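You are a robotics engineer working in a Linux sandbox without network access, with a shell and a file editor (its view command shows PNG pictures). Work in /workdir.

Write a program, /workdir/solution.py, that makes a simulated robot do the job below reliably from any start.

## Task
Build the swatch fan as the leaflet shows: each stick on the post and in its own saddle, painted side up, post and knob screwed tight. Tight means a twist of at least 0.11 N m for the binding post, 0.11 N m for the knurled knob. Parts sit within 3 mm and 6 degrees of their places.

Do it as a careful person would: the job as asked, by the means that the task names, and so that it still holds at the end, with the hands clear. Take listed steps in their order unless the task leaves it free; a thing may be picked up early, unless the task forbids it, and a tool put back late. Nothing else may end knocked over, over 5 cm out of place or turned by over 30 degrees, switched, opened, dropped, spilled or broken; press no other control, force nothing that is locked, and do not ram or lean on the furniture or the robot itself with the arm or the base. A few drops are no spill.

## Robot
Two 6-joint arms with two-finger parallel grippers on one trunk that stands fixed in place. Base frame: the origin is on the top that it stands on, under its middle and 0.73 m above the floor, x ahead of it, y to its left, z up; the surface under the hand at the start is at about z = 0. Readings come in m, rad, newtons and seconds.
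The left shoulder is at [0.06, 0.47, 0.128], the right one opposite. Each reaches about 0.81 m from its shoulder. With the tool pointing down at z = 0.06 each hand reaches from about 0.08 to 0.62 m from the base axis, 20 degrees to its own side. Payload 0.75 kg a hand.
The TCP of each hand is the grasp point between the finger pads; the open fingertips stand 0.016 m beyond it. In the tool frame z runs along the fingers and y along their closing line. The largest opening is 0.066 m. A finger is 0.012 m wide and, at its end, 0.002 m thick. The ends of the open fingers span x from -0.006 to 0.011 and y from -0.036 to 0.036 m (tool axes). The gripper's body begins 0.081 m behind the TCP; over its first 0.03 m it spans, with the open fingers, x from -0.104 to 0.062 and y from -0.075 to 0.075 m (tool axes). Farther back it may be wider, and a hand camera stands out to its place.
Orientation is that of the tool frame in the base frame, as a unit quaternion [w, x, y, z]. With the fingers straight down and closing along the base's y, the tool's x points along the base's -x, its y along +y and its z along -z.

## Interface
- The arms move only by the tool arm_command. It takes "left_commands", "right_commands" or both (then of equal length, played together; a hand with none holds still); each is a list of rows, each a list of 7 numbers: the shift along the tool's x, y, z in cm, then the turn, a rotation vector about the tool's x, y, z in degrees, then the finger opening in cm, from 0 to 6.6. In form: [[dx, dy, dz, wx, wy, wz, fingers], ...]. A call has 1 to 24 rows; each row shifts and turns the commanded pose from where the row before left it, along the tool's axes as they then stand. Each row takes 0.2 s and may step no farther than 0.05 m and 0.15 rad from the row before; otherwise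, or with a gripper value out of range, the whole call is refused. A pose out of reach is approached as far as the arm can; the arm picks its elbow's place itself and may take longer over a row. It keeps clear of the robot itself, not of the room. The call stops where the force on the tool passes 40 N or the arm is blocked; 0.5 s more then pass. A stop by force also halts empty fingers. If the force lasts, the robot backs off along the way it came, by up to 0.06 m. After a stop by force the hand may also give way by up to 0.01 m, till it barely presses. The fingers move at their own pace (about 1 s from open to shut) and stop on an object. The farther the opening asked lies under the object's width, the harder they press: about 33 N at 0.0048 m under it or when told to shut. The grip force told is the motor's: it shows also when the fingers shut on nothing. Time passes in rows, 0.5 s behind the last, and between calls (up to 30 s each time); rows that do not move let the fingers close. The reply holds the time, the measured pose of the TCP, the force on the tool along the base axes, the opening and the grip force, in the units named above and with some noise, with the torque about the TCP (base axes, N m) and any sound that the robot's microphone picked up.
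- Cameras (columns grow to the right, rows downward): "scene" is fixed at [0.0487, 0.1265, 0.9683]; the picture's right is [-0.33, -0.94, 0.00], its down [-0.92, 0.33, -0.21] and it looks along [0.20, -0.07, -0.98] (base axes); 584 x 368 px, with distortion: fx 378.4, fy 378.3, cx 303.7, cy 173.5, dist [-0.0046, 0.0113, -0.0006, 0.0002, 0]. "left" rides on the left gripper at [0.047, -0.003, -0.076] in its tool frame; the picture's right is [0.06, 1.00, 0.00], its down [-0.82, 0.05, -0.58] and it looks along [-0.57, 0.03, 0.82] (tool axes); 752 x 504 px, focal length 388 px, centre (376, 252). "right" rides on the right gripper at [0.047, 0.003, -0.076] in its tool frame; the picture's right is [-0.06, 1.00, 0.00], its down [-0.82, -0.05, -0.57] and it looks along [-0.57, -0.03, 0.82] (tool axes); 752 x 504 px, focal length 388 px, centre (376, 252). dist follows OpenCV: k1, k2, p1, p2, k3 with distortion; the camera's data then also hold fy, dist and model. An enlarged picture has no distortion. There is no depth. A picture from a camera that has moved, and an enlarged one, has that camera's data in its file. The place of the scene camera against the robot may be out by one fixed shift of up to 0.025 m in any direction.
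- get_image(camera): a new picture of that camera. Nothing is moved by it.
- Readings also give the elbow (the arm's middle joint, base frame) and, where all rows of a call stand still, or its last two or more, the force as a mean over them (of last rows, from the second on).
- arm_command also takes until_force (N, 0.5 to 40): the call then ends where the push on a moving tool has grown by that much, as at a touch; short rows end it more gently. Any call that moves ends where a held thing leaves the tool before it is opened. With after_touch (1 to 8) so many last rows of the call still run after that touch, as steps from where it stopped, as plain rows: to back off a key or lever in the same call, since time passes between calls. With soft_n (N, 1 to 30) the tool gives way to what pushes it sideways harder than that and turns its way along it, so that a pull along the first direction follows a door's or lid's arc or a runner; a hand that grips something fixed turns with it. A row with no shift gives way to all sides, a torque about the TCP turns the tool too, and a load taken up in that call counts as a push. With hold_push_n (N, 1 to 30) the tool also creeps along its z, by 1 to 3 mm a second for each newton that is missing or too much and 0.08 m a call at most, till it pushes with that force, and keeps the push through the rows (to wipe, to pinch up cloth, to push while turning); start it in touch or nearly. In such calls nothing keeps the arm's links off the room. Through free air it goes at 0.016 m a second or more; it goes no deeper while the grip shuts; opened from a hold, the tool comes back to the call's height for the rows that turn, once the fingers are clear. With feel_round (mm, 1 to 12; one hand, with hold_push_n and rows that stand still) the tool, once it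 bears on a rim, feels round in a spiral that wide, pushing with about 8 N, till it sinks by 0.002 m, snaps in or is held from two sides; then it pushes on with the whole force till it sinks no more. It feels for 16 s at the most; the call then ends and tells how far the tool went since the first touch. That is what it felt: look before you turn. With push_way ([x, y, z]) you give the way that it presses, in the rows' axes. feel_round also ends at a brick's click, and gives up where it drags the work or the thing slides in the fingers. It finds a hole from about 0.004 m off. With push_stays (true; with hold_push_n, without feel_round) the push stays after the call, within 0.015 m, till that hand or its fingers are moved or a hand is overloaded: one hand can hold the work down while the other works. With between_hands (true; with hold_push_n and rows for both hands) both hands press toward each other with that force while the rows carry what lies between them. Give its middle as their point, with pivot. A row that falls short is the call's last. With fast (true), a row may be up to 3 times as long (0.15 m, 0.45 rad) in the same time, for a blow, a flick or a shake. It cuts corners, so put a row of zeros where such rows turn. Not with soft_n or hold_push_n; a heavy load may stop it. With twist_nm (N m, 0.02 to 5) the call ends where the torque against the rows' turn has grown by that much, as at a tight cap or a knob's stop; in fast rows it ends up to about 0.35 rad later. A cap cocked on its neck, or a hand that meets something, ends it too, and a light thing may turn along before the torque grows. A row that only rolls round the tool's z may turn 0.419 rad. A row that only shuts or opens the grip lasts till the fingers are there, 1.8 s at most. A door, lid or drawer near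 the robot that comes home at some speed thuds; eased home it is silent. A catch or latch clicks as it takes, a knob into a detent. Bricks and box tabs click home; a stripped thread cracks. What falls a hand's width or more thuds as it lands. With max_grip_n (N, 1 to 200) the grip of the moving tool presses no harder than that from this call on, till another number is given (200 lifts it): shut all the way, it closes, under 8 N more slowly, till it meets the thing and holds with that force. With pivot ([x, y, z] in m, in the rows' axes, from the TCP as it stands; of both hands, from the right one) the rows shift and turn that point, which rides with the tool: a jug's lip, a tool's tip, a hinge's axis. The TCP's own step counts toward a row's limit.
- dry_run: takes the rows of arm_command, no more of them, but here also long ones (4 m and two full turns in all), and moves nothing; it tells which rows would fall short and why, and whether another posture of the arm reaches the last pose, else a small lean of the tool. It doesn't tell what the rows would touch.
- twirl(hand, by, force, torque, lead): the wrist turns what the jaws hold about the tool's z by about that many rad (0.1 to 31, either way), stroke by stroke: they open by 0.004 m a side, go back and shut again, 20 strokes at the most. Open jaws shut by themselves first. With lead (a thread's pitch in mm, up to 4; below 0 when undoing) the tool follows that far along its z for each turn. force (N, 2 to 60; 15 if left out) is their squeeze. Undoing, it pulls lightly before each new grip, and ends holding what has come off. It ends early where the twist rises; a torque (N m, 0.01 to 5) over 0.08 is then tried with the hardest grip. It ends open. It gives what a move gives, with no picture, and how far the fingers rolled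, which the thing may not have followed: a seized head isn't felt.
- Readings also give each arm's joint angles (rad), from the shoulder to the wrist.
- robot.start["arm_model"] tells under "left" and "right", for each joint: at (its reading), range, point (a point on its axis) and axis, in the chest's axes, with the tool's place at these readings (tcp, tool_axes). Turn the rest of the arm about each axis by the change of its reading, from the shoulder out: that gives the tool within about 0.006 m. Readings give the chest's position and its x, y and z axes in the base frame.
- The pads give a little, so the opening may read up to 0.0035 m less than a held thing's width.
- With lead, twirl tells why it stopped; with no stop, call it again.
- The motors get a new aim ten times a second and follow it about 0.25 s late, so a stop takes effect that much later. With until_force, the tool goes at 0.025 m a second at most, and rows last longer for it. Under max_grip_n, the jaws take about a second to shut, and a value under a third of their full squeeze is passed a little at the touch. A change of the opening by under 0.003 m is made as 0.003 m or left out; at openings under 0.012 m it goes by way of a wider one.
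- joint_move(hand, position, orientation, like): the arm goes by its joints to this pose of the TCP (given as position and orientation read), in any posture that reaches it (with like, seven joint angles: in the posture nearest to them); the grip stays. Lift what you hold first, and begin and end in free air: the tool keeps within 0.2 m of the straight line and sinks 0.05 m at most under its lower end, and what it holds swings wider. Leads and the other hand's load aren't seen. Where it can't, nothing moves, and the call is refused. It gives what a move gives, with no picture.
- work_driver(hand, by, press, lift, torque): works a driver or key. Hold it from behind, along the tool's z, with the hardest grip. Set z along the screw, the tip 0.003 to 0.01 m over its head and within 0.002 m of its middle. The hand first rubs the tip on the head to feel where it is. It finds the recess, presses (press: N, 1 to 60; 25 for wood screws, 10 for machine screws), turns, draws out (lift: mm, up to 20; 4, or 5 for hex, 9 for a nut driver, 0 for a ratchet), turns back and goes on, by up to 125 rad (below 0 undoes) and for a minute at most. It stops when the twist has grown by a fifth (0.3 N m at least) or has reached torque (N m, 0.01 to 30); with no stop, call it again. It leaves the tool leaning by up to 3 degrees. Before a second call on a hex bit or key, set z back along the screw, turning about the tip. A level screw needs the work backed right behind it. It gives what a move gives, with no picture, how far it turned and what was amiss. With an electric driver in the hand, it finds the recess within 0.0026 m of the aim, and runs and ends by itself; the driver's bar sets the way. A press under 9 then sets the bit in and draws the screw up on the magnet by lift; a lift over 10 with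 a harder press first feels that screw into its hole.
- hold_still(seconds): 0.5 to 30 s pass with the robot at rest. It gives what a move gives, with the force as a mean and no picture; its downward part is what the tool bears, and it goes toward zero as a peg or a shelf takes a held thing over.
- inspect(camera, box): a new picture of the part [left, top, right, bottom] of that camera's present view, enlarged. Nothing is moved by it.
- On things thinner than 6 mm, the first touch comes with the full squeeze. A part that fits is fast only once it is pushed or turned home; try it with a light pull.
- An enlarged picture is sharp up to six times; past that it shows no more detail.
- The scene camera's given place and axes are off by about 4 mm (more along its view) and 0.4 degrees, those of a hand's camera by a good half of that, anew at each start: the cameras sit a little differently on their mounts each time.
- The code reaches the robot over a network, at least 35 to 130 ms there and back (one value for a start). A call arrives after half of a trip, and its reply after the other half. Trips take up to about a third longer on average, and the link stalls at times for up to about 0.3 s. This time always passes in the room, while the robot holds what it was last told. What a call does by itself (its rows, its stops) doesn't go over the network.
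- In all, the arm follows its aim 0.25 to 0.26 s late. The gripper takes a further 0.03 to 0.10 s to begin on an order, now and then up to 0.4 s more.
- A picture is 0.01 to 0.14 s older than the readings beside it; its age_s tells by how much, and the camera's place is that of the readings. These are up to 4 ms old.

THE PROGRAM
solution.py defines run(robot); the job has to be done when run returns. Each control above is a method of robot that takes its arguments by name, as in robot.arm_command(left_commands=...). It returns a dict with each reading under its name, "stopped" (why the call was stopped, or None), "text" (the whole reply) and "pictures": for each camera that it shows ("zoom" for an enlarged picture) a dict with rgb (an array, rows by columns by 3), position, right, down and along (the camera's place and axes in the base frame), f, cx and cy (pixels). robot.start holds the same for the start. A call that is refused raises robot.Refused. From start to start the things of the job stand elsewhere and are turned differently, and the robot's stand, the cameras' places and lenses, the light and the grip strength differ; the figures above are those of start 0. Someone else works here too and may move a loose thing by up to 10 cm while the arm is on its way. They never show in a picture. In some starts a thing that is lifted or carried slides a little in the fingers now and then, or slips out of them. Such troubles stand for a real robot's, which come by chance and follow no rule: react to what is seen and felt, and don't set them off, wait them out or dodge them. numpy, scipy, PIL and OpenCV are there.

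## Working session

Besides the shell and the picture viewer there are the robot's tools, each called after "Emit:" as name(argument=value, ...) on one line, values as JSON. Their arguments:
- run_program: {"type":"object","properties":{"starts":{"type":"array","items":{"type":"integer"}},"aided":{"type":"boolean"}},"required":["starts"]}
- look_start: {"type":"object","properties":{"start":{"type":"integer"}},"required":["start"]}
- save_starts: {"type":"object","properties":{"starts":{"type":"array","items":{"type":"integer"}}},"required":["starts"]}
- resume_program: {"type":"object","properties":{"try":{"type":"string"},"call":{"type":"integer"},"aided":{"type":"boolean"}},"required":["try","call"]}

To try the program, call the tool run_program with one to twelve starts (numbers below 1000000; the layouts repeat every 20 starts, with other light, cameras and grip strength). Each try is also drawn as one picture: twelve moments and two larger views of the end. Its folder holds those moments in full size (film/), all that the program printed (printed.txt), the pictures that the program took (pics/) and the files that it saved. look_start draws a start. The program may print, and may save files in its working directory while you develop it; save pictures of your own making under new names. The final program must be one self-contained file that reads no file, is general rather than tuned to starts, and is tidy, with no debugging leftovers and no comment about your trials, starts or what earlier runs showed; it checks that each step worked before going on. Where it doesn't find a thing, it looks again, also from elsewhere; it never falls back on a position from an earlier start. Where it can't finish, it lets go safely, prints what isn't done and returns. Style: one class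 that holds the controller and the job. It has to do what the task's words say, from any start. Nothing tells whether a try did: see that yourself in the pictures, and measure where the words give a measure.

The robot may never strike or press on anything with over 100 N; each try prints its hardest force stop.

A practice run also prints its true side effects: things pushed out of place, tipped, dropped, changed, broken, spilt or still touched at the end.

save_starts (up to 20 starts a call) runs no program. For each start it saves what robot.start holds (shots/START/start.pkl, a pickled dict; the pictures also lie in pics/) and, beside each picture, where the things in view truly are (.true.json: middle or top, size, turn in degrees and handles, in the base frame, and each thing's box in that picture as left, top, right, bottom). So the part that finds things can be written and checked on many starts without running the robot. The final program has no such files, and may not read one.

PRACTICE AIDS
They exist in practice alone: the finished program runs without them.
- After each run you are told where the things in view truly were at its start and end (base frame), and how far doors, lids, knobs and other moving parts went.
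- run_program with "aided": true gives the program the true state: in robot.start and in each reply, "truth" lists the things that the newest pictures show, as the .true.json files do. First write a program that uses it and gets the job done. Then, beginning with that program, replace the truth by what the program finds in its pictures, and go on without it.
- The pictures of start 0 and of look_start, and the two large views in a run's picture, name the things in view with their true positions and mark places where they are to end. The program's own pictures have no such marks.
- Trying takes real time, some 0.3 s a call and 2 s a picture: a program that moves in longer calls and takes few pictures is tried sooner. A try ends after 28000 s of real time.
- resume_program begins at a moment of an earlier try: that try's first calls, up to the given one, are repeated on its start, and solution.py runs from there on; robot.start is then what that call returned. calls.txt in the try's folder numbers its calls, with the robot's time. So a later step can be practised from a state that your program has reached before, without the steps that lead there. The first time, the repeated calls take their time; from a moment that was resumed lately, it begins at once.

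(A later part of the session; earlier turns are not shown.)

View /workdir/tmp/m.png

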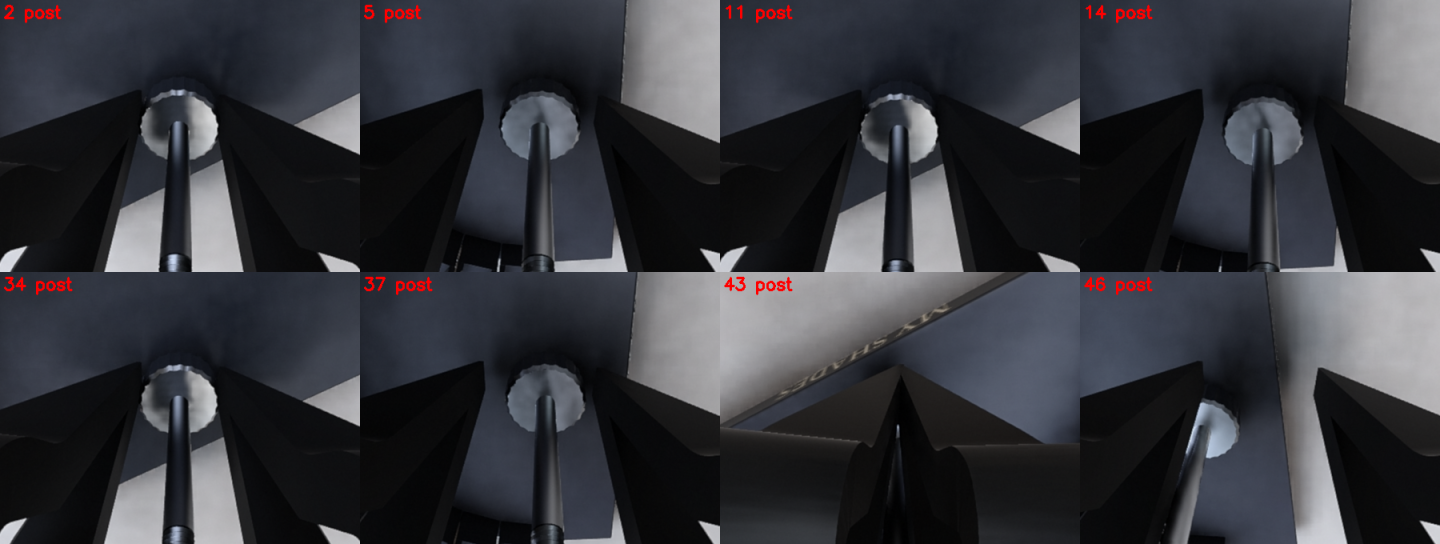

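```bash
cd /workdir/dev && ls && cat mk.sh && cat p1_geom.py p1b_shapes.py
```

```text
cl.py
core.py
db.pkl
dl.py
e1.py
e2.py
e3.py
e4.py
e5.py
e6.py
e7.py
e8.py
harness.py
mk.sh
p1_geom.py
p1b_shapes.py
p2_vis.py
p2b_find.py
p3_arm.py
p4_job.py
p5_build.py
posts.pkl
scan.pkl
sf.py
sh.py
sight.pkl
st.py
sticks.pkl
t1.py
t10.py
t11.py
t12.py
t13.py
t14.py
t15.py
t16.py
t17.py
t18.py
t19.py
t2.py
t20.py
t21.py
t22.py
t3.py
t4.py
t5.py
t6.py
t7.py
t8.py
t9.py
tx.py
#!/bin/bash
cd /workdir/dev; cat p1_geom.py p1b_shapes.py p2_vis.py p2b_find.py p3_arm.py p4_job.py p5_build.py harness.py > core.py
(cat core.py; if [ -n "$2" ]; then python st.py $2 $3; else echo "STATE = None"; fi; cat $1) > ../solution.py; python -c "compile(open('/workdir/solution.py').read(),'s','exec')"
from types import SimpleNamespace

import cv2
import numpy as np
from scipy.optimize import least_squares, linear_sum_assignment
from scipy.spatial import ConvexHull
from scipy.spatial.transform import Rotation

MM = 1e-3
DEG = np.pi / 180
OPEN = 66 * MM
STRAIGHTEST_ELBOW = 33 * DEG
CLEAR_HEIGHT = 0.125            # the tool crosses the table no lower than this
HOVER = 50 * MM                 # a part is looked at from this far above its grip


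# ------------------------------------------------------------------ poses (4 x 4 matrices)

def pose(place=(0, 0, 0), turn=(0, 0, 0)):
    """The pose with this place and this rotation vector."""
    T = np.eye(4)
    T[:3, :3] = cv2.Rodrigues(np.array(turn, float))[0]
    T[:3, 3] = place
    return T


def at(x=0.0, y=0.0, z=0.0, yaw=0.0):
    return pose((x, y, z), (0, 0, yaw))


def pitched(angle):
    return pose(turn=(0, angle, 0))


def from_axes(place, axes):
    T = pose(place)
    T[:3, :3] = Rotation.from_matrix(np.array(axes, float).T).as_matrix()
    return T


def inverse(T):
    out = np.eye(4)
    out[:3, :3] = T[:3, :3].T
    out[:3, 3] = -T[:3, 3] @ T[:3, :3]
    return out


def apply(T, points):
    return np.asarray(points) @ T[:3, :3].T + T[:3, 3]


def nudged(T, step):
    """T shifted and turned along its own axes."""
    return T @ pose(step[:3], step[3:])


def local_step(A, B):
    """The shift and turn along A's axes that lead from A to B."""
    D = inverse(A) @ B
    sine = np.array([D[2, 1] - D[1, 2], D[0, 2] - D[2, 0], D[1, 0] - D[0, 1]]) / 2
    angle = np.arctan2(norm(sine), (np.trace(D) - 2) / 2)
    return np.r_[D[:3, 3], sine * angle / max(norm(sine), 1e-12)]


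def base_step(A, B):
    """The shift and turn along the base's axes that lead from A to B."""
    return (local_step(A, B).reshape(2, 3) @ A[:3, :3].T).ravel()


def yaw_of(T):
    return np.arctan2(T[1, 0], T[0, 0])


def wrapped(angle):
    return (angle + np.pi) % (2 * np.pi) - np.pi


def norm(v):
    return np.linalg.norm(v, axis=-1)


def cross(a, b):
    return a[..., [1, 2, 0]] * b[..., [2, 0, 1]] - a[..., [2, 0, 1]] * b[..., [1, 2, 0]]


FINGERS_DOWN = pitched(np.pi)


def hand_pose(place, yaw, lean=0.0):
    """Fingers down, the camera looking towards yaw; with lean the fingers point that way too."""
    return at(*place, yaw) @ pitched(-lean) @ FINGERS_DOWN


# ------------------------------------------------------------------ shapes (lists of convex solids)

def solid(corners):
    """The convex hull of these corners (mm), with its faces and the two faces at each edge."""
    corners = np.array(corners, float) * MM
    hull = ConvexHull(corners)
    planes = hull.equations
    edges = np.array([[*np.delete(triangle, k), face, other]
                      for face, (triangle, others) in enumerate(zip(hull.simplices, hull.neighbors))
                      for k, other in enumerate(others)
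                      if other > face and planes[face, :3] @ planes[other, :3] < 0.9999])
    sides = planes[edges[:, 2:]]
    distinct = np.unique(np.round(planes, 5) + 0.0, axis=0, return_index=True)[1]
    return SimpleNamespace(ends=corners[edges[:, :2]], sides=sides, planes=planes[distinct],
                           sharp=(sides[:, 0, :3] * sides[:, 1, :3]).sum(1) < 0.9, frame=np.eye(4))


def placed(shape, T):
    return [SimpleNamespace(**{**vars(part), "frame": T @ part.frame}) for part in shape]


def prism(outline, low, high):
    return solid([(x, y, z) for z in (low, high) for x, y in outline])


def circle(radius, count=24):
    angles = np.arange(count) * 2 * np.pi / count
    return radius * np.c_[np.cos(angles), np.sin(angles)]


def turned(*profile):
    """A round solid from its (radius, height) pairs."""
    return solid([(x, y, z) for radius, z in profile for x, y in circle(radius)])


PLATE_TOP, STUD_TOP = 12 * MM, 20 * MM
SADDLES = [at(z=(24 + 3.1 * k) * MM, yaw=(77 - 14 * k) * DEG) for k in range(12)]


def stand_shape():
    """A half-round plate with the stud at the origin and twelve forked saddles round its rim."""
    rim = [(x, y) for x, y in circle(87.8, 72) if x > -1]
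    shape = [prism(rim + [(-27.8, 87.8), (-27.8, -87.8)], 0, 12), turned((3, 12), (3, 18.5), (2, 20))]
    for saddle in SADDLES:
        parts = [prism([(r, t) for r in (74.6, 82.5) for t in (-8.85, 8.85)], 12 - saddle[2, 3] / MM, 0)]
        cheek = (6.2, 0), (6.2, 3.2), (8.5, 6.1), (8.85, 6.1), (8.85, 0)
        parts += [solid([(r, side * t, z) for r in (74.6, 82.5) for t, z in cheek]) for side in (-1, 1)]
        shape += placed(parts, saddle)
    return shape


def stick_shape():
    """The ring's hole is at the origin, the underside at z = 0 and the nail along x."""
    oval = np.sign(circle(1, 20)) * abs(circle(1, 20)) ** 0.6 * (17.8, 8.5)
    nail = solid([(109.7 + x * size, y * size, z) for size, z in ((1, 2), (0.85, 3.5), (0.4, 5.2)) for x, y in oval])
    seam = prism([(x, y) for x in (4.6, 9.5) for y in (-5.5, 5.5)], 2, 3.3)
    seam.ends, seam.sides, seam.sharp = seam.ends[:0], seam.sides[:0], seam.sharp[:0]
    return [turned((8.4, 0), (8.4, 3)), turned((3.7, 3), (3.7, 3.02)), seam, nail,
            prism([(x, y) for x in (6, 94) for y in (-5.75, 5.75)], 0, 3)]


STAND, STICK = stand_shape(), stick_shape()
POST = [turned((11.5, 0), (12.5, 1), (12.5, 11), (11.5, 12)), turned((3, 12), (3, 61)),
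        turned((2.9, 61), (2.9, 66.7), (1.8, 68))]
COLLAR = [turned((11, 0), (11, 9)), turned((3.7, 9), (3.7, 9.02))]
KNOB = [turned((11.8, 0), (12.8, 1), (12.8, 13), (11.8, 14))]
LYING = at(z=14.2 * MM) @ pitched(99.8 * DEG)       # the post on its side, its tip towards x
FINGERTIP = pose((2.5 * MM, 0, 15.6 * MM))

# A finger's visible edges and its whole outline, in the tool frame, with the jaws shut.
FINGER_EDGES = MM * np.array([[(14.39, 12.12, -10.48), (9.36, 0.14, 15.44)],
                              [(5.8, -0.05, 15.7), (-1.5, -0.17, 15.41)],
                              [(-1.38, -0.05, 14.39), (-15.55, 3.89, -24.93)]])
FINGER_OUTLINE = MM * np.array([(18, 60, -30), (17.4, 18, -23.6), (8.5, 0.3, 15.7), (-2.4, -0.2, 15.4),
                                (-20.9, 5.5, -41.2), (-20, 60, -40)])


def lowest_corner(T):
    """How high the lowest corner of the fingertips is, with the tool at T."""
    return apply(T, MM * np.array([(-1.5, 0, 15.5), (8.5, 0, 15.6)]))[:, 2].min()


def both_fingers(points, opening):
    return [(points + [0, opening / 2, 0]) * [1, side, 1] for side in (-1, 1)]
LYING_POST = placed(POST, LYING)

# The nails in the leaflet's order, lowest first: how light, how red and how blue each is beside its stick.
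NAILS = {"red": (-0.54, 0.7, 0.01), "orange": (-0.26, 0.43, -0.31), "yellow": (-0.28, 0.07, -0.69),
         "green": (-0.34, -0.5, -0.32), "teal": (-0.41, -0.66, 0.06), "blue": (-0.32, -0.2, 0.51),
         "purple": (-0.39, 0.31, 0.59), "pink": (-0.1, 0.39, 0.27), "brown": (-0.58, 0.4, -0.19),
         "grey": (-0.13, -0.13, 0.14), "white": (0.0, -0.02, 0.05), "black": (-0.77, -0.04, 0.13)}

# Every part in the order of building: its shape and its place on the stand.
FAN = {"post": (POST, at(z=PLATE_TOP)), **{name: (STICK, saddle) for name, saddle in zip(NAILS, SADDLES)},
       "collar": (COLLAR, at(z=61.2 * MM)), "knob": (KNOB, at(z=70.2 * MM))}
```

```bash
cd /workdir/dev && cat p2_vis.py p2b_find.py
```

```text
# ------------------------------------------------------------------ fitting shapes to pictures

def make_view(picture, camera, blocked):
    """A picture with its camera's pose; blocked are outlines (base frame) that hide part of it."""
    rgb = picture["rgb"]
    view = SimpleNamespace(rgb=rgb, camera=camera, focal=picture["f"],
                           centre=np.array([picture["cx"], picture["cy"]]) - 0.5,
                           smooth=cv2.GaussianBlur(rgb.astype(np.float32) + 25, (0, 0), 0.7))
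    mask = np.zeros(rgb.shape[:2], np.uint8)
    for outline in blocked:
        cv2.fillPoly(mask, [np.round(project(view, outline)).astype(np.int32)], 1)
    view.free = cv2.dilate(mask, np.ones((9, 9), np.uint8)) == 0
    view.free[:3] = view.free[-3:] = view.free[:, :3] = view.free[:, -3:] = False
    view.white = np.percentile(view.smooth[view.free][::50], 75, axis=0)
    return view


def project(view, points):
    local = (np.asarray(points) - view.camera[:3, 3]) @ view.camera[:3, :3]
    return local[..., :2] / np.maximum(local[..., 2:], 0.005) * view.focal + view.centre


def in_sight(view, pixels):
    height, width = view.free.shape
    return view.free[np.clip(pixels[..., 1], 0, height - 1).astype(int),
                     np.clip(pixels[..., 0], 0, width - 1).astype(int)]


def lookup(image, pixels):
    return cv2.remap(image, pixels.astype(np.float32), None, cv2.INTER_LINEAR,
                     borderMode=cv2.BORDER_REPLICATE)


def hidden(points, eye, shape):
    """Which points have a solid of the shape between them and the eye."""
    out = np.zeros(len(points), bool)
    for part in shape:
        planes = part.planes @ inverse(part.frame)
        near = points @ planes[:, :3].T + planes[:, 3] + 0.02 * MM
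        far = planes[:, :3] @ eye + planes[:, 3] + 0.02 * MM
        maybe = np.flatnonzero(~((near > 0) & (far > 0)).any(1) & ~out)
        near = near[maybe]
        crossing = near / (near - far + 1e-12)
        enter = np.where(near > 0, crossing, 0).max(1)
        leave = np.where(far > 0, crossing, 1).min(1)
        out[maybe] = (leave - enter) * norm(points[maybe] - eye) > 0.1 * MM
    return out


def along_lines(ends, spacing):
    """Points spread along these line pieces, and the lines' directions there."""
    span = ends[:, 1] - ends[:, 0]
    length = norm(span)
    marks = np.arange(spacing / 2, length.sum(), spacing)
    piece = np.searchsorted(np.cumsum(length), marks)
    share = 1 - (np.cumsum(length)[piece] - marks) / length[piece]
    return ends[piece, 0] + span[piece] * share[:, None], span[piece] / length[piece, None]


def visible_edges(shape, eye, spacing, screens=()):
    """Points on the shape's outline and creases that can be seen from the eye."""
    ends = []
    for part in shape:
        facing = part.sides @ np.r_[apply(inverse(part.frame), eye), 1] > 0
        ends.append(apply(part.frame, part.ends[(facing[:, 0] != facing[:, 1]) | (part.sharp & facing.any(1))]))
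    points, ways = along_lines(np.concatenate(ends), spacing)
    seen = ~hidden(points, eye, [*shape, *screens])
    return points[seen], ways[seen]


def edges_in_picture(view, T, edges):
    """The edge points that fall in the free part of the picture, their pixels and directions."""
    points, ways = edges
    pixels = project(view, apply(T, points))
    along = project(view, apply(T, points + MM * ways)) - pixels
    distance = norm(apply(T, points) - view.camera[:3, 3])
    keep = in_sight(view, pixels) & (norm(along) > 0.25 * MM * view.focal / distance)
    return points[keep], pixels[keep], along[keep] / norm(along[keep])[:, None]


def contrast_steps(view, pixels, along, reach):
    """Where the picture changes across each edge point, within reach, and how clearly (0 to 1)."""
    across = along @ [[0, 1], [-1, 0]]
    offsets = np.arange(-reach - 1.5, reach + 2, 0.5)
    lines = pixels[:, None] + offsets[:, None] * across[:, None]
    profile = sum(lookup(view.smooth, lines + side * along[:, None]) for side in (-1.5, 0, 1.5))
    slope = norm(profile[:, 2:] - profile[:, :-2])
    before, here, after = slope[:, :-2], slope[:, 1:-1], slope[:, 2:]
    peak = (here > before) & (here >= after)
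    fine = np.where(peak, 0.25 * (before - after) / np.minimum(before - 2 * here + after, -1e-9), 0)
    clearness = np.clip((here / norm(profile[:, 2:-2]) - 0.015) / 0.08, 0, 1)
    return across, offsets[2:-2] + fine, clearness * peak


def fit_edges(view, T, edges, expected, spread, widths):
    """Move T till the edges lie on the picture's, for each width of the search in turn.

    spread says how far the pose may be from the expected one along and about its own axes."""
    stiffness = np.diag(1 / np.square(spread))
    result = SimpleNamespace(T=T, score=0.0, count=0, doubt=np.array(spread, float))
    for width in widths:
        points, pixels, along = edges_in_picture(view, result.T, edges)
        if len(points) < 8:
            return SimpleNamespace(T=T, score=0.0, count=0, doubt=np.array(spread, float))
        across, offsets, clearness = contrast_steps(view, pixels, along, int(2.5 * width + 2))
        slopes = np.stack([((project(view, apply(nudged(result.T, 1e-5 * axis), points)) - pixels) * across).sum(1)
                           for axis in np.eye(6)], 1) / 1e-5
        off, step = local_step(expected, result.T), np.zeros(6)
        shape_error = 0.25 * MM * view.focal / norm(apply(result.T, points.mean(0)) - view.camera[:3, 3])
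        variance = 5 * width ** 2 + len(points) / 10 * shape_error ** 2
        for _ in range(6):
            share = clearness * np.exp(-0.5 * ((offsets - (slopes @ step)[:, None]) / width) ** 2)
            total = share.sum(1)
            trust = total / (total + 0.3)
            weighted = slopes.T * (trust / variance)
            system = weighted @ slopes + stiffness
            step = np.linalg.solve(system, weighted @ ((share * offsets).sum(1) / (total + 1e-9)) - stiffness @ off)
        result = SimpleNamespace(T=nudged(result.T, step), score=trust.mean(), count=len(points),
                                 doubt=np.sqrt(np.diag(np.linalg.inv(system))))
    return result


def edge_field(image, blur, full=0.04):
    """Each pixel's edge direction, as the cosine and sine of twice its angle, times its clearness."""
    image = cv2.GaussianBlur(np.log(image), (0, 0), blur)
    dx, dy = (cv2.Sobel(image, cv2.CV_32F, *order) * (blur / 8) for order in ((1, 0), (0, 1)))
    cosine, sine = (dy * dy - dx * dx).mean(2), (-2 * dx * dy).mean(2)
    size = np.sqrt(np.hypot(cosine, sine)) + 1e-6
    return np.dstack([cosine, sine]) * (np.clip(size / full, 0, 1) / size ** 2)[..., None]


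def doubled(along):
    return np.c_[along[:, 0] ** 2 - along[:, 1] ** 2, 2 * along[:, 0] * along[:, 1]]


def slide_into_place(view, T, edges, reach, level):
    """T shifted by up to reach pixels to where its edges match best; level keeps its height."""
    points, pixels, along = edges_in_picture(view, T, edges)
    if len(points) < 8:
        return T
    stride = max(1, int(np.ceil(reach / 20)))
    field = edge_field(view.smooth, 0.6 * stride + 0.4) * view.free[..., None]
    pad = 20 * stride + 1
    field = np.pad(field, ((pad, pad), (pad, pad), (0, 0)))
    half = int(reach // stride) * stride
    match = sum(np.maximum(field[v - half:v + half + 1:stride, u - half:u + half + 1:stride] @ way, 0)
                for (u, v), way in zip(np.round(pixels).astype(int) + pad, doubled(along)))
    row, column = np.unravel_index(match.argmax(), match.shape)
    middle = apply(T, points.mean(0))
    ray = view.camera[:3, :3] @ np.r_[(project(view, middle) + np.array([column, row]) * stride - half
                                       - view.centre) / view.focal, 1]
    sight = middle - view.camera[:3, 3]
    if level:
        return pose(ray * sight[2] / ray[2] - sight) @ T
    eye = pose(view.camera[:3, 3])
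    return eye @ pose(turn=cross(sight / norm(sight), ray / norm(ray))) @ inverse(eye) @ T


def fit_shape(view, shape, expected, spread, off_by=3 * MM, screens=(), level=True):
    """Find the shape's pose in the picture, up to off_by from where it is expected."""
    per_pixel = norm(expected[:3, 3] - view.camera[:3, 3]) / view.focal

    def edges_at(T, spacing):
        back = inverse(T)
        return visible_edges(shape, apply(back, view.camera[:3, 3]), spacing * per_pixel, placed(screens, back))

    T, edges = expected, edges_at(expected, 6)
    reach = off_by / per_pixel
    if reach > 7:
        T = slide_into_place(view, T, edges, reach, level)
    widths = [w for w in (9, 6, 4, 2.5) if w <= max(2.5, reach / (2 if level else 4))]
    T = fit_edges(view, T, edges, expected, spread, widths[-2:] if level else widths).T
    return fit_edges(view, T, edges_at(T, 4), expected, spread, (1.5, 1.0, 0.7))


def hunt_shape(view, shape, guess):
    """Fit the shape where the camera's own pose is in doubt, by trying tilts round the guess."""
    def attempt(T):
        return fit_shape(view, shape, T, [30 * MM] * 3 + [10 * DEG] * 3, 20 * MM, level=False)

    best = attempt(guess)
    for _ in range(4):
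        other = max((attempt(nudged(best.T, np.r_[0, 0, 0, 6 * DEG * axis])) for axis in [*np.eye(3), *-np.eye(3)]),
                    key=lambda fit: fit.score)
        if other.score < best.score + 0.01:
            break
        best = other
    return best


def table_map(views, height, scale, low=(-0.08, -0.52), high=(0.64, 0.52)):
    """The pictures merged on the level plane at this height, those from straight above counting most.

    The map holds the edges, and how much each spot stands out from what lies round it."""
    x, y = np.meshgrid(*(np.arange(a, b, scale) for a, b in zip(low, high)))
    points = np.dstack([x, y, np.full_like(x, height)])
    layers, total = np.array([0, 0, 1e-4]), 1e-4
    for view in views:
        eye = view.camera[:3, 3]
        per_metre, pixels = view.focal / (eye[2] - height), project(view, points)
        ground = cv2.medianBlur(view.rgb, 2 * int(25 * MM * per_metre) + 1) + np.float32(25)
        odd = np.clip(abs(np.log(view.smooth / ground)).max(2) / 0.35, 0, 1) ** 1.5
        image = lookup(cv2.GaussianBlur(np.dstack([view.smooth, odd]), (0, 0), 0.4 * scale * per_metre), pixels)
        slant = norm(points[..., :2] - eye[:2]) / (eye[2] - height)
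        weight = cv2.erode(in_sight(view, pixels).astype(np.uint8), np.ones((3, 3))) * np.exp(-(slant / 0.6) ** 2)
        layers = layers + np.dstack([edge_field(image[..., :3], 0.8, 0.07), image[..., 3]]) * weight[..., None]
        total = total + weight[..., None]
    *edges, odd = cv2.split((layers / total).astype(np.float32))
    return SimpleNamespace(edges=edges, odd=odd, points=points, scale=scale)


def peaks(plan, score, count):
    """Rows and columns of the highest local peaks of a score over a table map."""
    apart = 2 * int(12 * MM / plan.scale) + 1
    cells = np.argwhere((score == cv2.dilate(score, np.ones((apart, apart)))) & (score > 0.08))
    return sorted(map(tuple, cells), key=lambda cell: -score[cell])[:count]


def scan(plan, shape, yaws, count):
    """The level poses at which the shape's outline matches a table map best."""
    points, ways = visible_edges(shape, np.array([0, 0, 50.0]), plan.scale / 2)
    flat = abs(ways[:, 2]) < 0.7
    points, ways = points[flat], ways[flat] / norm(ways[flat, :2])[:, None]
    half = int(norm(points[:, :2]).max() / plan.scale) + 2
    scores = []
    for yaw in yaws:
        cells = np.round(apply(at(yaw=yaw), points)[:, :2] / plan.scale).astype(int) + half
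        kernel = np.zeros((2 * half + 1, 2 * half + 1, 2), np.float32)
        np.add.at(kernel, (cells[:, 1], cells[:, 0]), doubled(apply(at(yaw=yaw), ways)) / len(cells))
        scores.append(sum(cv2.filter2D(layer, -1, part, borderType=cv2.BORDER_CONSTANT)
                          for layer, part in zip(plan.edges, cv2.split(kernel))))
    which = np.argmax(scores, 0)
    return [at(*plan.points[cell][:2], 0, yaws[which[cell]]) for cell in peaks(plan, np.max(scores, 0), count)]


def spots(plan, count):
    """Small things on a table map: their places, the ways in which something sticks out, the clutter round them."""
    steps = np.arange(-16, 17) * plan.scale
    radius = np.hypot(*np.meshgrid(steps, steps))
    core, band = radius < 13 * MM, abs(radius - 26 * MM) < 5 * MM
    rays = circle(1, 72)[:, None] * np.arange(16, 56, 2)[:, None] * MM / plan.scale
    for cell in peaks(plan, cv2.filter2D(plan.odd, -1, core / core.sum() - band / band.sum()), count):
        around = lookup(plan.odd, rays + cell[::-1])
        reach = np.sqrt(around).mean(1)
        ways = np.flatnonzero((reach > 0.3) & (reach >= np.max([np.roll(reach, k) for k in range(-2, 3)], 0)))
        yield at(*plan.points[cell][:2]), ways * 5 * DEG, around.mean()


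# ------------------------------------------------------------------ recognising the parts

def level(shift, rise, turn):
    """The spread of a pose that is known to be level."""
    return [shift, shift, rise, 0.1 * DEG, 0.1 * DEG, turn]


def corners(shape):
    return np.concatenate([apply(part.frame, part.ends.reshape(-1, 3)) for part in shape])


def tints(view, points, white):
    """How light, how red and how blue the picture is at these points, compared with white."""
    red, green, blue = np.log(lookup(view.smooth, project(view, points)[None])[0] / white).T
    return np.c_[(red + green + blue) / 3, red - green, blue - green]


def misfits(view, T):
    """For each nail of the leaflet, how unlike it the stick at T is."""
    shaft = apply(T, MM * np.array([(x, y, 3) for x in range(45, 90, 5) for y in (-2, 2)]))
    white = np.median(lookup(view.smooth, project(view, shaft)[None])[0], 0)
    nail = tints(view, apply(T, MM * np.array([(x, y, 4.5) for x in range(98, 123, 3) for y in range(-4, 5, 2)])), white)
    nail = np.median(nail[nail[:, 0] <= np.median(nail[:, 0])], 0)
    nail = np.r_[nail[0] / 2, nail[1:] / (0.6 + norm(nail[1:]))]
    dull = norm(np.median(tints(view, shaft, view.white), 0).clip(None, (0, 1, 1)))
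    return norm(nail - list(NAILS.values())) + max(dull - 0.2, 0)


def material(view, T):
    """Tells whether a small round part at T is of brass, black or of steel."""
    disc = np.vstack([np.c_[circle(radius * MM), np.full(24, 10 * MM)] for radius in (6, 9, 12)])
    light, _, blue = tints(view, apply(T, disc), view.white).T
    return "brass" if np.percentile(blue, 15) < -0.2 else "black" if np.median(light[:48]) < -0.75 else "steel"


def confirm(views, shape, guess, off_by):
    """Fit the shape in the three views that show it best; the score is their mean, less if they are few."""
    outline = apply(guess, corners(shape))
    views = sorted((view for view in views if in_sight(view, project(view, outline)).mean() > 0.95),
                   key=lambda view: norm(view.camera[:2, 3] - outline.mean(0)[:2]))
    sight = SimpleNamespace(shape=shape, T=guess, score=0.0, views=[])
    for view in views[:3]:
        if sight.views:
            fit = fit_shape(view, shape, sight.T, level(3 * MM, 2 * MM, 2 * DEG), 4 * MM)
        else:
            fit = fit_shape(view, shape, guess, level(5 * MM, 2 * MM, 6 * DEG), off_by)
            sight.T = fit.T
            if fit.score < 0.4:
                break
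        sight.views.append((view, fit.T))
        sight.score += fit.score / (len(views[:3]) + 0.3)
    return sight


def axis_of(T, length=128 * MM):
    return apply(T, [(r, 0, 0) for r in np.linspace(0, length, 17)])


def gap(points, others):
    """The least distance over the table between two sets of points."""
    return norm(np.atleast_2d(points)[:, None, :2] - np.atleast_2d(others)[:, :2]).min()


def find_sticks(views, names, taken):
    """The named sticks among those that lie in the views, away from the taken points."""
    if not names:
        return {}
    plan = table_map(views, 18 * MM, 2 * MM)
    guesses = scan(plan, placed(STICK, at(-60 * MM)), np.arange(0, 360, 4) * DEG, 45)
    sights = []
    for sight in sorted((confirm(views, STICK, T @ at(-60 * MM, 0, 15 * MM), 6 * MM) for T in guesses),
                        key=lambda sight: -sight.score):
        if sight.score > 0.4 and gap(axis_of(sight.T), taken) > 12 * MM:
            sight.misfits = np.median([misfits(*seen) for seen in sight.views], 0)
            if sight.misfits.min() < 0.4:
                sights.append(sight)
                taken = np.vstack([taken, axis_of(sight.T)])
    wanted = [list(NAILS).index(name) for name in names]
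    costs = np.array([sight.misfits[wanted] - sight.score for sight in sights]).reshape(-1, len(names))
    return {names[column]: sights[row] for row, column in zip(*linear_sum_assignment(np.minimum(costs, -0.1)))
            if costs[row, column] < -0.1}


def find_small_parts(plan, views, names, taken):
    """The named ones of post, collar and knob, where they lie in the views away from the taken points."""
    found = {}
    for T, ways, clutter in spots(plan, 60):
        if gap(T[:3, 3], taken) < 18 * MM:
            continue
        kinds = [("knob", KNOB, T, "brass", 0.5), ("collar", COLLAR, T, "black", 0.5), ("post", POST, T, "steel", 0.46)]
        kinds += [("post", LYING_POST, T @ at(yaw=way) @ at(-6 * MM), None, 0.39) for way in ways]
        for name, shape, guess, stuff, least in kinds:
            if name in names:
                sight = confirm(views, shape, guess, 12 * MM)
                sight.score -= 0.3 * clutter
                stuffs = [material(*seen) for seen in sight.views]
                right_stuff = stuff is None or stuff == "brass" in stuffs or stuff in stuffs and "brass" not in stuffs
                if right_stuff and sight.score > (found[name].score if name in found else least):
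                    found[name] = sight
    return found
```

```bash
cd /workdir/dev && cat p3_arm.py p4_job.py
```

```text
# ------------------------------------------------------------------ the arms

JOINTS = [0, 1, 3, 4, 5, 6]                                    # the third reading is no joint
FRICTION = 1e-3 * np.array([5, 0.3, 1, 2, 1.2, 5.6])           # rad that a joint trails its aim,
LOAD_FRICTION = 1e-3 * np.array([0, 1.6, 1.85, 0, 0, 0])       # and so much more for each N m on it
SOFTNESS = 1e-3 * np.array([0, 2.75, 2.7, 10, 6.3, 0])         # rad that it gives for each N m
# How large the faults of the readings may be: each joint's zero and its bending under weight,
# the place of the arm's foot, and the place of the tool on the wrist.
FAULT_SIZES = np.r_[[0.04] * 6, 1e-6, [0.01] * 4, 1e-6, [3 * MM] * 3, [0.008] * 3, [2 * MM] * 3, [0.008] * 3]


def make_arm(name, start):
    model, picture = start["arm_model"][name], start["pictures"][name]
    chest = from_axes(start["chest position"], start["chest axes"])
    axes = np.array(model["axis"])[JOINTS] @ chest[:3, :3].T
    tool = chest @ from_axes(model["tcp"], model["tool_axes"])
    camera = from_axes(picture["position"], [picture[k] for k in ("right", "down", "along")])
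    zero, points = np.array(model["at"])[JOINTS], apply(chest, model["point"])[JOINTS]
    return SimpleNamespace(name=name, side=1 if name == "left" else -1, zero=zero, tool=tool,
                           axes=axes / norm(axes)[:, None], points=points,
                           wrist=apply(inverse(tool), points[4]), reach=norm(np.diff(points[[1, 2, 4]], axis=0)).sum(),
                           limits=np.array(model["range"])[JOINTS], mount=inverse(tool) @ camera,
                           faults=np.zeros(len(FAULT_SIZES)), q=zero, aim=zero, jaws=OPEN, opening=OPEN, squeeze=0.0)


def chain(arm, q):
    """The tool's pose as the robot reckons it, its Jacobian, and gravity's torque at each joint."""
    T, axes, points = np.eye(4), np.zeros((6, 3)), np.zeros((6, 3))
    for k in range(6):
        axes[k], points[k] = T[:3, :3] @ arm.axes[k], apply(T, arm.points[k])
        joint = pose(turn=arm.axes[k] * (q[k] - arm.zero[k]))
        joint[:3, 3] = arm.points[k] - joint[:3, :3] @ arm.points[k]
        T = T @ joint
    T = T @ arm.tool
    centres = np.array([(points[1] + 2 * points[2]) / 3, (points[2] + points[4]) / 2, apply(T, (-0.01, 0, -0.11))])
    borne = np.array([0.8, 0.75, 0.85]) * (np.arange(6)[:, None] <= [1, 2, 5])
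    moments = borne @ centres - borne.sum(1)[:, None] * points
    torque = 9.81 * (axes[:, 1] * moments[:, 0] - axes[:, 0] * moments[:, 1])
    return T, np.vstack([cross(axes, T[:3, 3] - points).T, axes.T]), torque


def true_pose(arm, q, faults=None):
    """Where the tool really is when the joints read q."""
    zero, bend, foot, wrist = np.split(arm.faults if faults is None else faults, 4)
    return nudged(nudged(np.eye(4), foot) @ chain(arm, q + zero + bend * chain(arm, q)[2])[0], wrist)


def posture_for(arm, T, near=None):
    """The joint readings that put the tool at T, or None where the arm cannot do that with ease."""
    q = near
    if q is None:
        def bearing(v):
            return np.arctan2(v[1], v[0])
        swing = bearing(T[:3, 3] - 0.2 * T[:3, 2] - arm.points[0]) - bearing(arm.points[4] - arm.points[0])
        q = np.array([arm.zero[0] + arm.axes[0, 2] * wrapped(swing), 0.3, 1.3, 0, 1.5, 0])
        q[5] = (arm.axes[5] @ arm.tool[:3, 2]) * yaw_of(inverse(chain(arm, q)[0]) @ T)
    if norm(apply(T, arm.wrist) - arm.points[1]) > arm.reach + 0.03:
        return None
    for _ in range(25):
        miss, jacobian = base_step(true_pose(arm, q), T), chain(arm, q)[1]
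        if abs(miss).max() < 3e-5:
            q = np.r_[q[:5], wrapped(q[5])]
            inside = (q > arm.limits[:, 0] + 0.02).all() and (q < arm.limits[:, 1] - 0.02).all()
            return q if inside and q[2] > STRAIGHTEST_ELBOW else None
        step = np.linalg.solve(jacobian.T @ jacobian + 1e-6 * np.eye(6), jacobian.T @ miss)
        q = q + step * min(1, 0.4 / abs(step).max())
    return None


def rows_between(arm, aims, pace):
    """Rows that take the command through these joint aims, at most pace metres at a time."""
    rows = []
    for first, last in zip(aims, aims[1:]):
        count = 1
        while True:
            poses = [chain(arm, q)[0] for q in np.linspace(first, last, count + 1)]
            steps = np.array([local_step(A, B) for A, B in zip(poses, poses[1:])])
            excess = max(norm(steps[:, :3]).max() / pace, norm(steps[:, 3:]).max() / 0.14)
            if excess <= 1:
                break
            count = int(np.ceil(count * excess))
        rows += [[*(step[:3] * 100), *(step[3:] / DEG), arm.jaws * 100] for step in steps]
    return [[float(number) for number in row] for row in rows]


def hand_spheres(opening):
    """Spheres (x, y, z, radius) that cover the fingers, their rail, the camera, its bracket and the wrist."""
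    side = opening / 2 / MM
    half = [(3, side + 2, 10, 6), (2, side + 7, -10, 13), (0, side + 12, -40, 22), (0, 50, -96, 24), (0, 18, -96, 24),
            (50, 0, -88, 18), (-50, 0, -124, 28), (-80, 0, -124, 28), (0, 0, -150, 38), (0, 0, -200, 40)]
    return MM * np.vstack([half, np.array(half) * (1, -1, 1, 1)])


def room_for_hand(T, opening, columns):
    """The gap between a hand at T and the table or the nearest of these columns (x, y, top, radius)."""
    spheres = hand_spheres(opening)
    centres, radii = apply(T, spheres[:, :3]), spheres[:, 3]
    beside = np.maximum(norm(centres[:, None, :2] - columns[:, :2]) - columns[:, 3], 0)
    gaps = np.hypot(beside, np.maximum(centres[:, None, 2] - columns[:, 2], 0)).min(1) - radii
    return min((gaps + 10 * MM * (radii < 15 * MM)).min(), (centres[:, 2] - radii)[radii > 15 * MM].min() + 10 * MM)


class Setback(Exception):
    """A step did not work; the robot has to let go, look round and try again."""


class SwatchFan:
    """Controls both arms and builds the fan."""

    def __init__(self, robot):
        self.robot = robot
        self.arms = [make_arm(name, robot.start) for name in ("left", "right")]
        self.stand = None
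        self.loose, self.built = {}, []
        self.marks, self.clutter = np.zeros((0, 2)), np.zeros((0, 2))
        self.chance = np.random.default_rng(0)
        self.note(robot.start)

    # -------------------------------------------------------------- readings and moves

    def note(self, reply):
        """Take in a reply's readings; the fine reading of the pose sharpens those of the joints."""
        for arm in self.arms:
            q = np.array(reply[arm.name + "_joint angles"])[JOINTS]
            w, x, y, z = reply[arm.name + "_orientation"]
            read = pose(reply[arm.name + "_position"], Rotation.from_quat([x, y, z, w]).as_rotvec())
            T, jacobian, _ = chain(arm, q)
            weighted = jacobian.T * np.repeat([36, 1], 3)
            arm.q = q + np.linalg.solve(weighted @ jacobian + np.eye(6), weighted @ base_step(T, read))
            arm.hand = true_pose(arm, arm.q)
            arm.opening, arm.squeeze = reply[arm.name + "_opening"], reply[arm.name + "_finger_force"]
        return reply

    def send(self, arm, rows, **options):
        """Play the rows; tells why the robot stopped short of their end, or None."""
        for first in range(0, len(rows), 24):
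            reply = self.note(self.robot.arm_command(**{arm.name + "_commands": rows[first:first + 24]}, **options))
            if reply["stopped"]:
                self.reset_aim(arm)
                if "until_force" not in options:
                    raise Setback(reply["stopped"])
                return reply["stopped"]
        return None

    @staticmethod
    def aim_for(arm, q, way=0):
        """The joint aim that brings the arm to rest at q when its joints come from this way."""
        torque = chain(arm, q)[2]
        return q + (FRICTION + LOAD_FRICTION * abs(torque)) * way - SOFTNESS * torque

    def reset_aim(self, arm):
        """Tell the robot outright what it should aim at, so that rows start from a known pose."""
        arm.aim = self.aim_for(arm, arm.q)
        T = chain(arm, arm.aim)[0]
        x, y, z, w = Rotation.from_matrix(T[:3, :3]).as_quat().tolist()
        self.note(self.robot.joint_move(hand=arm.name, position=T[:3, 3].tolist(), orientation=[w, x, y, z],
                                        like=np.insert(arm.q, 2, 0).tolist()))

    def drive(self, arm, postures, pace=0.04, **options):
        """Move the joints through these postures, making up for their friction and sag."""
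        aims = [arm.aim] + [self.aim_for(arm, q, np.clip((q - before) / 0.002, -1, 1))
                            for before, q in zip([arm.q, *postures], postures)]
        arm.aim = aims[-1]
        return self.send(arm, rows_between(arm, aims, pace), **options)

    def line(self, arm, T, pace=0.02, **options):
        """Move the tool to T along a straight line."""
        step, start = base_step(arm.hand, T), arm.hand
        count = int(max(norm(step[:3]) / 0.01, norm(step[3:]) / 0.1)) + 1
        postures = [arm.q]
        for share in np.arange(1, count + 1) / count:
            between = pose(start[:3, 3] + share * step[:3], share * step[3:]) @ pose(-start[:3, 3]) @ start
            postures.append(posture_for(arm, between, postures[-1]))
            if postures[-1] is None:
                raise Setback(f"the {arm.name} arm cannot reach along a line")
        return self.drive(arm, postures[1:], pace, **options)

    def travel(self, arm, goal):
        """Go to this posture with the tool on a straight line, turning it as the joints allow."""
        start, end = arm.hand[:3, 3], true_pose(arm, goal)[:3, 3]
        count = int(norm(end - start) / 0.1 + abs(goal - arm.q).max() / 0.8) + 1
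        postures = []
        for share in np.arange(1, count) / count:
            q = arm.q + share * (goal - arm.q)
            T = true_pose(arm, q)
            T[:3, 3] = start + share * (end - start)
            straightened = posture_for(arm, T, q)
            postures.append(q if straightened is None or abs(straightened - q).max() > 1 else straightened)
        return self.drive(arm, postures + [goal])

    @staticmethod
    def above(arm, q, height=CLEAR_HEIGHT):
        """The posture that has the tool as at q but up at this height, drawn in if it is out of reach there."""
        T = true_pose(arm, q)
        T[2, 3] = max(T[2, 3], height)
        inwards = np.r_[arm.points[0, :2] - T[:2, 3], 0]
        postures = (posture_for(arm, pose(share * inwards) @ T, q) for share in np.arange(0, 0.3, 0.02))
        return next((posture for posture in postures if posture is not None), q)

    def rise(self, arm):
        if arm.hand[2, 3] < CLEAR_HEIGHT - 0.01:
            self.travel(arm, self.above(arm, arm.q))

    def go(self, arm, T):
        """Bring the tool to T from above, with the other arm out of the way."""
        goal = posture_for(arm, T)
        if goal is None:
            raise Setback(f"the {arm.name} arm cannot reach the place")
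        self.park(self.arms[arm is self.arms[0]])
        self.rise(arm)
        self.travel(arm, self.above(arm, goal))
        if T[2, 3] < CLEAR_HEIGHT:
            self.travel(arm, goal)
        if norm(arm.hand[:3, 3] - T[:3, 3]) > 0.012:
            raise Setback(f"the {arm.name} arm fell short")

    def settle(self, arm, T, within=0.6 * MM, tries=8):
        """Correct the tool's pose in small moves till it rests at T."""
        for _ in range(tries):
            miss = base_step(arm.hand, T)
            if norm(miss[:3]) < within and norm(miss[3:]) < 0.6 * DEG:
                return True
            self.line(arm, T)
        return False

    def touch_down(self, arm, T, force=9):
        """Go down towards T till something stops the tool; tells how far above T that was."""
        for _ in range(4):
            before = arm.hand[2, 3]
            if not self.line(arm, T, pace=0.002, until_force=force):
                break
            if before - arm.hand[2, 3] < 0.7 * MM:
                break
        return arm.hand[2, 3] - T[2, 3]

    def jaws(self, arm, opening, **options):
        arm.jaws = opening
        return self.send(arm, [[0] * 6 + [opening * 100]], **options)

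    def look(self, arm):
        picture = self.robot.get_image(camera=arm.name)["pictures"][arm.name]
        return self.view_of(arm, picture, arm.q, arm.opening)

    @staticmethod
    def view_of(arm, picture, q, opening):
        hand = true_pose(arm, q)
        view = make_view(picture, hand @ arm.mount, [apply(hand, o) for o in both_fingers(FINGER_OUTLINE, opening)])
        view.source = picture, q, opening
        return view

    def park(self, arm):
        home = hand_pose((0.25, 0.42 * arm.side, 0.3), 0)
        if norm(arm.hand[:3, 3] - home[:3, 3]) > 0.03:
            self.rise(arm)
            self.travel(arm, posture_for(arm, home))

    # -------------------------------------------------------------- calibration

    def survey_poses(self, arm, shift=(0, 0)):
        """Poses high over the table from which the hand's camera sees it all between them."""
        plan = [(0.25, 0.16, -90), (0.2, 0.3, -90), (0.28, 0.04, -90), (0.16, 0.2, 0), (0.3, 0.24, 0),
                (0.2, 0.2, -150), (0.2, 0.14, 60), (0.22, 0.29, 150)]
        poses = [hand_pose((x + shift[0], (y + shift[1]) * arm.side, 0.3), yaw * DEG * arm.side, -20 * DEG) for x, y, yaw in plan]
        return [q for q in (posture_for(arm, T) for T in poses) if q is not None]

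    def find_mount(self, arm, views):
        """Find where the camera really sits on the hand, from the fingers' edges in its pictures."""
        found = []
        for picture, _, opening in (view.source for view in views):
            edges = along_lines(np.concatenate(both_fingers(FINGER_EDGES, opening)), 0.7 * MM)
            view = make_view(picture, np.eye(4), [])
            fit = fit_edges(view, inverse(arm.mount), edges, inverse(arm.mount), [2.5 * MM] * 3 + [0.15 * DEG] * 3,
                            (12, 8, 5, 3, 2, 1.5, 1, 0.7))
            found.append(local_step(arm.mount, inverse(fit.T)))
        arm.mount = nudged(arm.mount, np.median(found, 0))

    def learn_faults(self, sightings):
        """Fit both arms' faults and the stand's place to where the cameras have seen the stand."""
        size = len(FAULT_SIZES)

        def misses(x):
            out = [x[:-3]]
            for arm, q, seen in sightings:
                faults = FAULT_SIZES * x[:size] if arm is self.arms[0] else FAULT_SIZES * x[size:-3]
                miss = local_step(at(x[-3], x[-2], 0, x[-1]), true_pose(arm, q, faults) @ arm.mount @ seen)
                miss = miss / np.repeat([0.5 * MM, 0.15 * DEG], 3) / max(1, norm(seen[:3, 3]) / 0.2) ** 1.5
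                out.append(miss / (1 + miss @ miss / 50) ** 0.25)
            return np.concatenate(out)

        guess = np.r_[np.concatenate([arm.faults / FAULT_SIZES for arm in self.arms]),
                      self.stand[:2, 3], yaw_of(self.stand)]
        x = least_squares(misses, guess, x_scale=np.r_[np.ones(2 * size), 0.01, 0.01, 0.02], ftol=1e-3, max_nfev=12).x
        self.stand = at(x[-3], x[-2], 0, x[-1])
        for arm, faults in zip(self.arms, np.split(x[:-3], 2)):
            arm.faults = FAULT_SIZES * faults
            arm.hand = true_pose(arm, arm.q)

    def stand_poses(self, arm, count=9):
        """Postures, as unlike each other as can be, from which the camera looks at the stand."""
        middle = apply(self.stand, (0.03, 0, 0.02))
        choice = []
        for yaw, height, lean, roll in np.random.default_rng(0).uniform((-125, 0.13, -20, -12), (125, 0.19, 28, 12), (150, 4)):
            T = hand_pose((0, 0, height), yaw * DEG, lean * DEG) @ pose(turn=(roll * DEG, 0, 0))
            camera = T @ arm.mount
            sight = camera[:3, :3] @ (0, 0.08, 1)
            T[:3, 3] += middle - camera[:3, 3] - sight * (middle[2] - camera[2, 3]) / sight[2]
            hand = apply(T, [(0, 0, 0), (0, 0, -0.2)])
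            if norm(hand[:, :2]).min() > 0.16 and hand[:, 0].max() < middle[0] + 0.06 and norm(T[:3, 3] - middle) < 0.26:
                choice.append(posture_for(arm, T))
        choice = np.array([q for q in choice if q is not None]).reshape(-1, 6)
        chosen = [arm.q]
        for _ in range(min(count, len(choice))):
            unlike = norm((choice[:, None] - chosen) * [1, 1, 1, 2, 1, 0.6]).min(1)
            chosen.append(choice[unlike.argmax()])
        return sorted(chosen[1:], key=lambda q: q[5])

    def calibrate(self):
        """Survey the table, find the stand, and learn from it how far the arms' readings are out."""
        for arm in self.arms:
            self.reset_aim(arm)
            self.park(arm)
        sightings, survey = [], []
        for arm in self.arms:
            views = []
            for q in self.survey_poses(arm):
                self.travel(arm, q)
                views.append(self.look(arm))
            self.find_mount(arm, views)
            survey += [(arm, view.source) for view in views]
            for view in (self.view_of(arm, *view.source) for view in views):
                rough = [fit_shape(view, STAND, T, [30 * MM] * 3 + [10 * DEG] * 3, 20 * MM, level=False)
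                         for T in scan(table_map([view], PLATE_TOP, 4 * MM), STAND[:1], np.arange(0, 360, 6) * DEG, 4)]
                fit = hunt_shape(view, STAND, max(rough, key=lambda fit: fit.score).T) if rough else None
                print('first', arm.name, [round(r.score, 2) for r in rough], fit.score, fit.count)  #D
                if fit and fit.score > 0.45 and fit.count > 150:
                    break
            else:
                raise RuntimeError("the stand was not found")
            if self.stand is None:
                self.stand = at(*fit.T[:2, 3], 0, yaw_of(fit.T))
            sightings.append((arm, view.source[1], inverse(view.camera) @ fit.T))
            self.learn_faults(sightings)
            for k, q in enumerate(self.stand_poses(arm)):
                self.travel(arm, q)
                view = self.look(arm)
                fit = fit_shape(view, STAND, self.stand, [10 * MM] * 3 + [4 * DEG] * 3, 20 * MM, level=False)
                s0 = fit.score  #D
                if fit.score < 0.55:
                    fit = hunt_shape(view, STAND, fit.T)
                print(arm.name, k, round(s0, 2), round(fit.score, 2), fit.count, (local_step(self.stand, fit.T) / np.repeat([MM, DEG], 3)).round(1))  #D
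                if fit.score > 0.45:
                    sightings.append((arm, arm.q, inverse(view.camera) @ fit.T))
                    self.learn_faults(sightings)
            self.travel(arm, self.survey_poses(arm)[0])
            self.park(arm)
        self.take_stock([self.view_of(arm, *source) for arm, source in survey])
```

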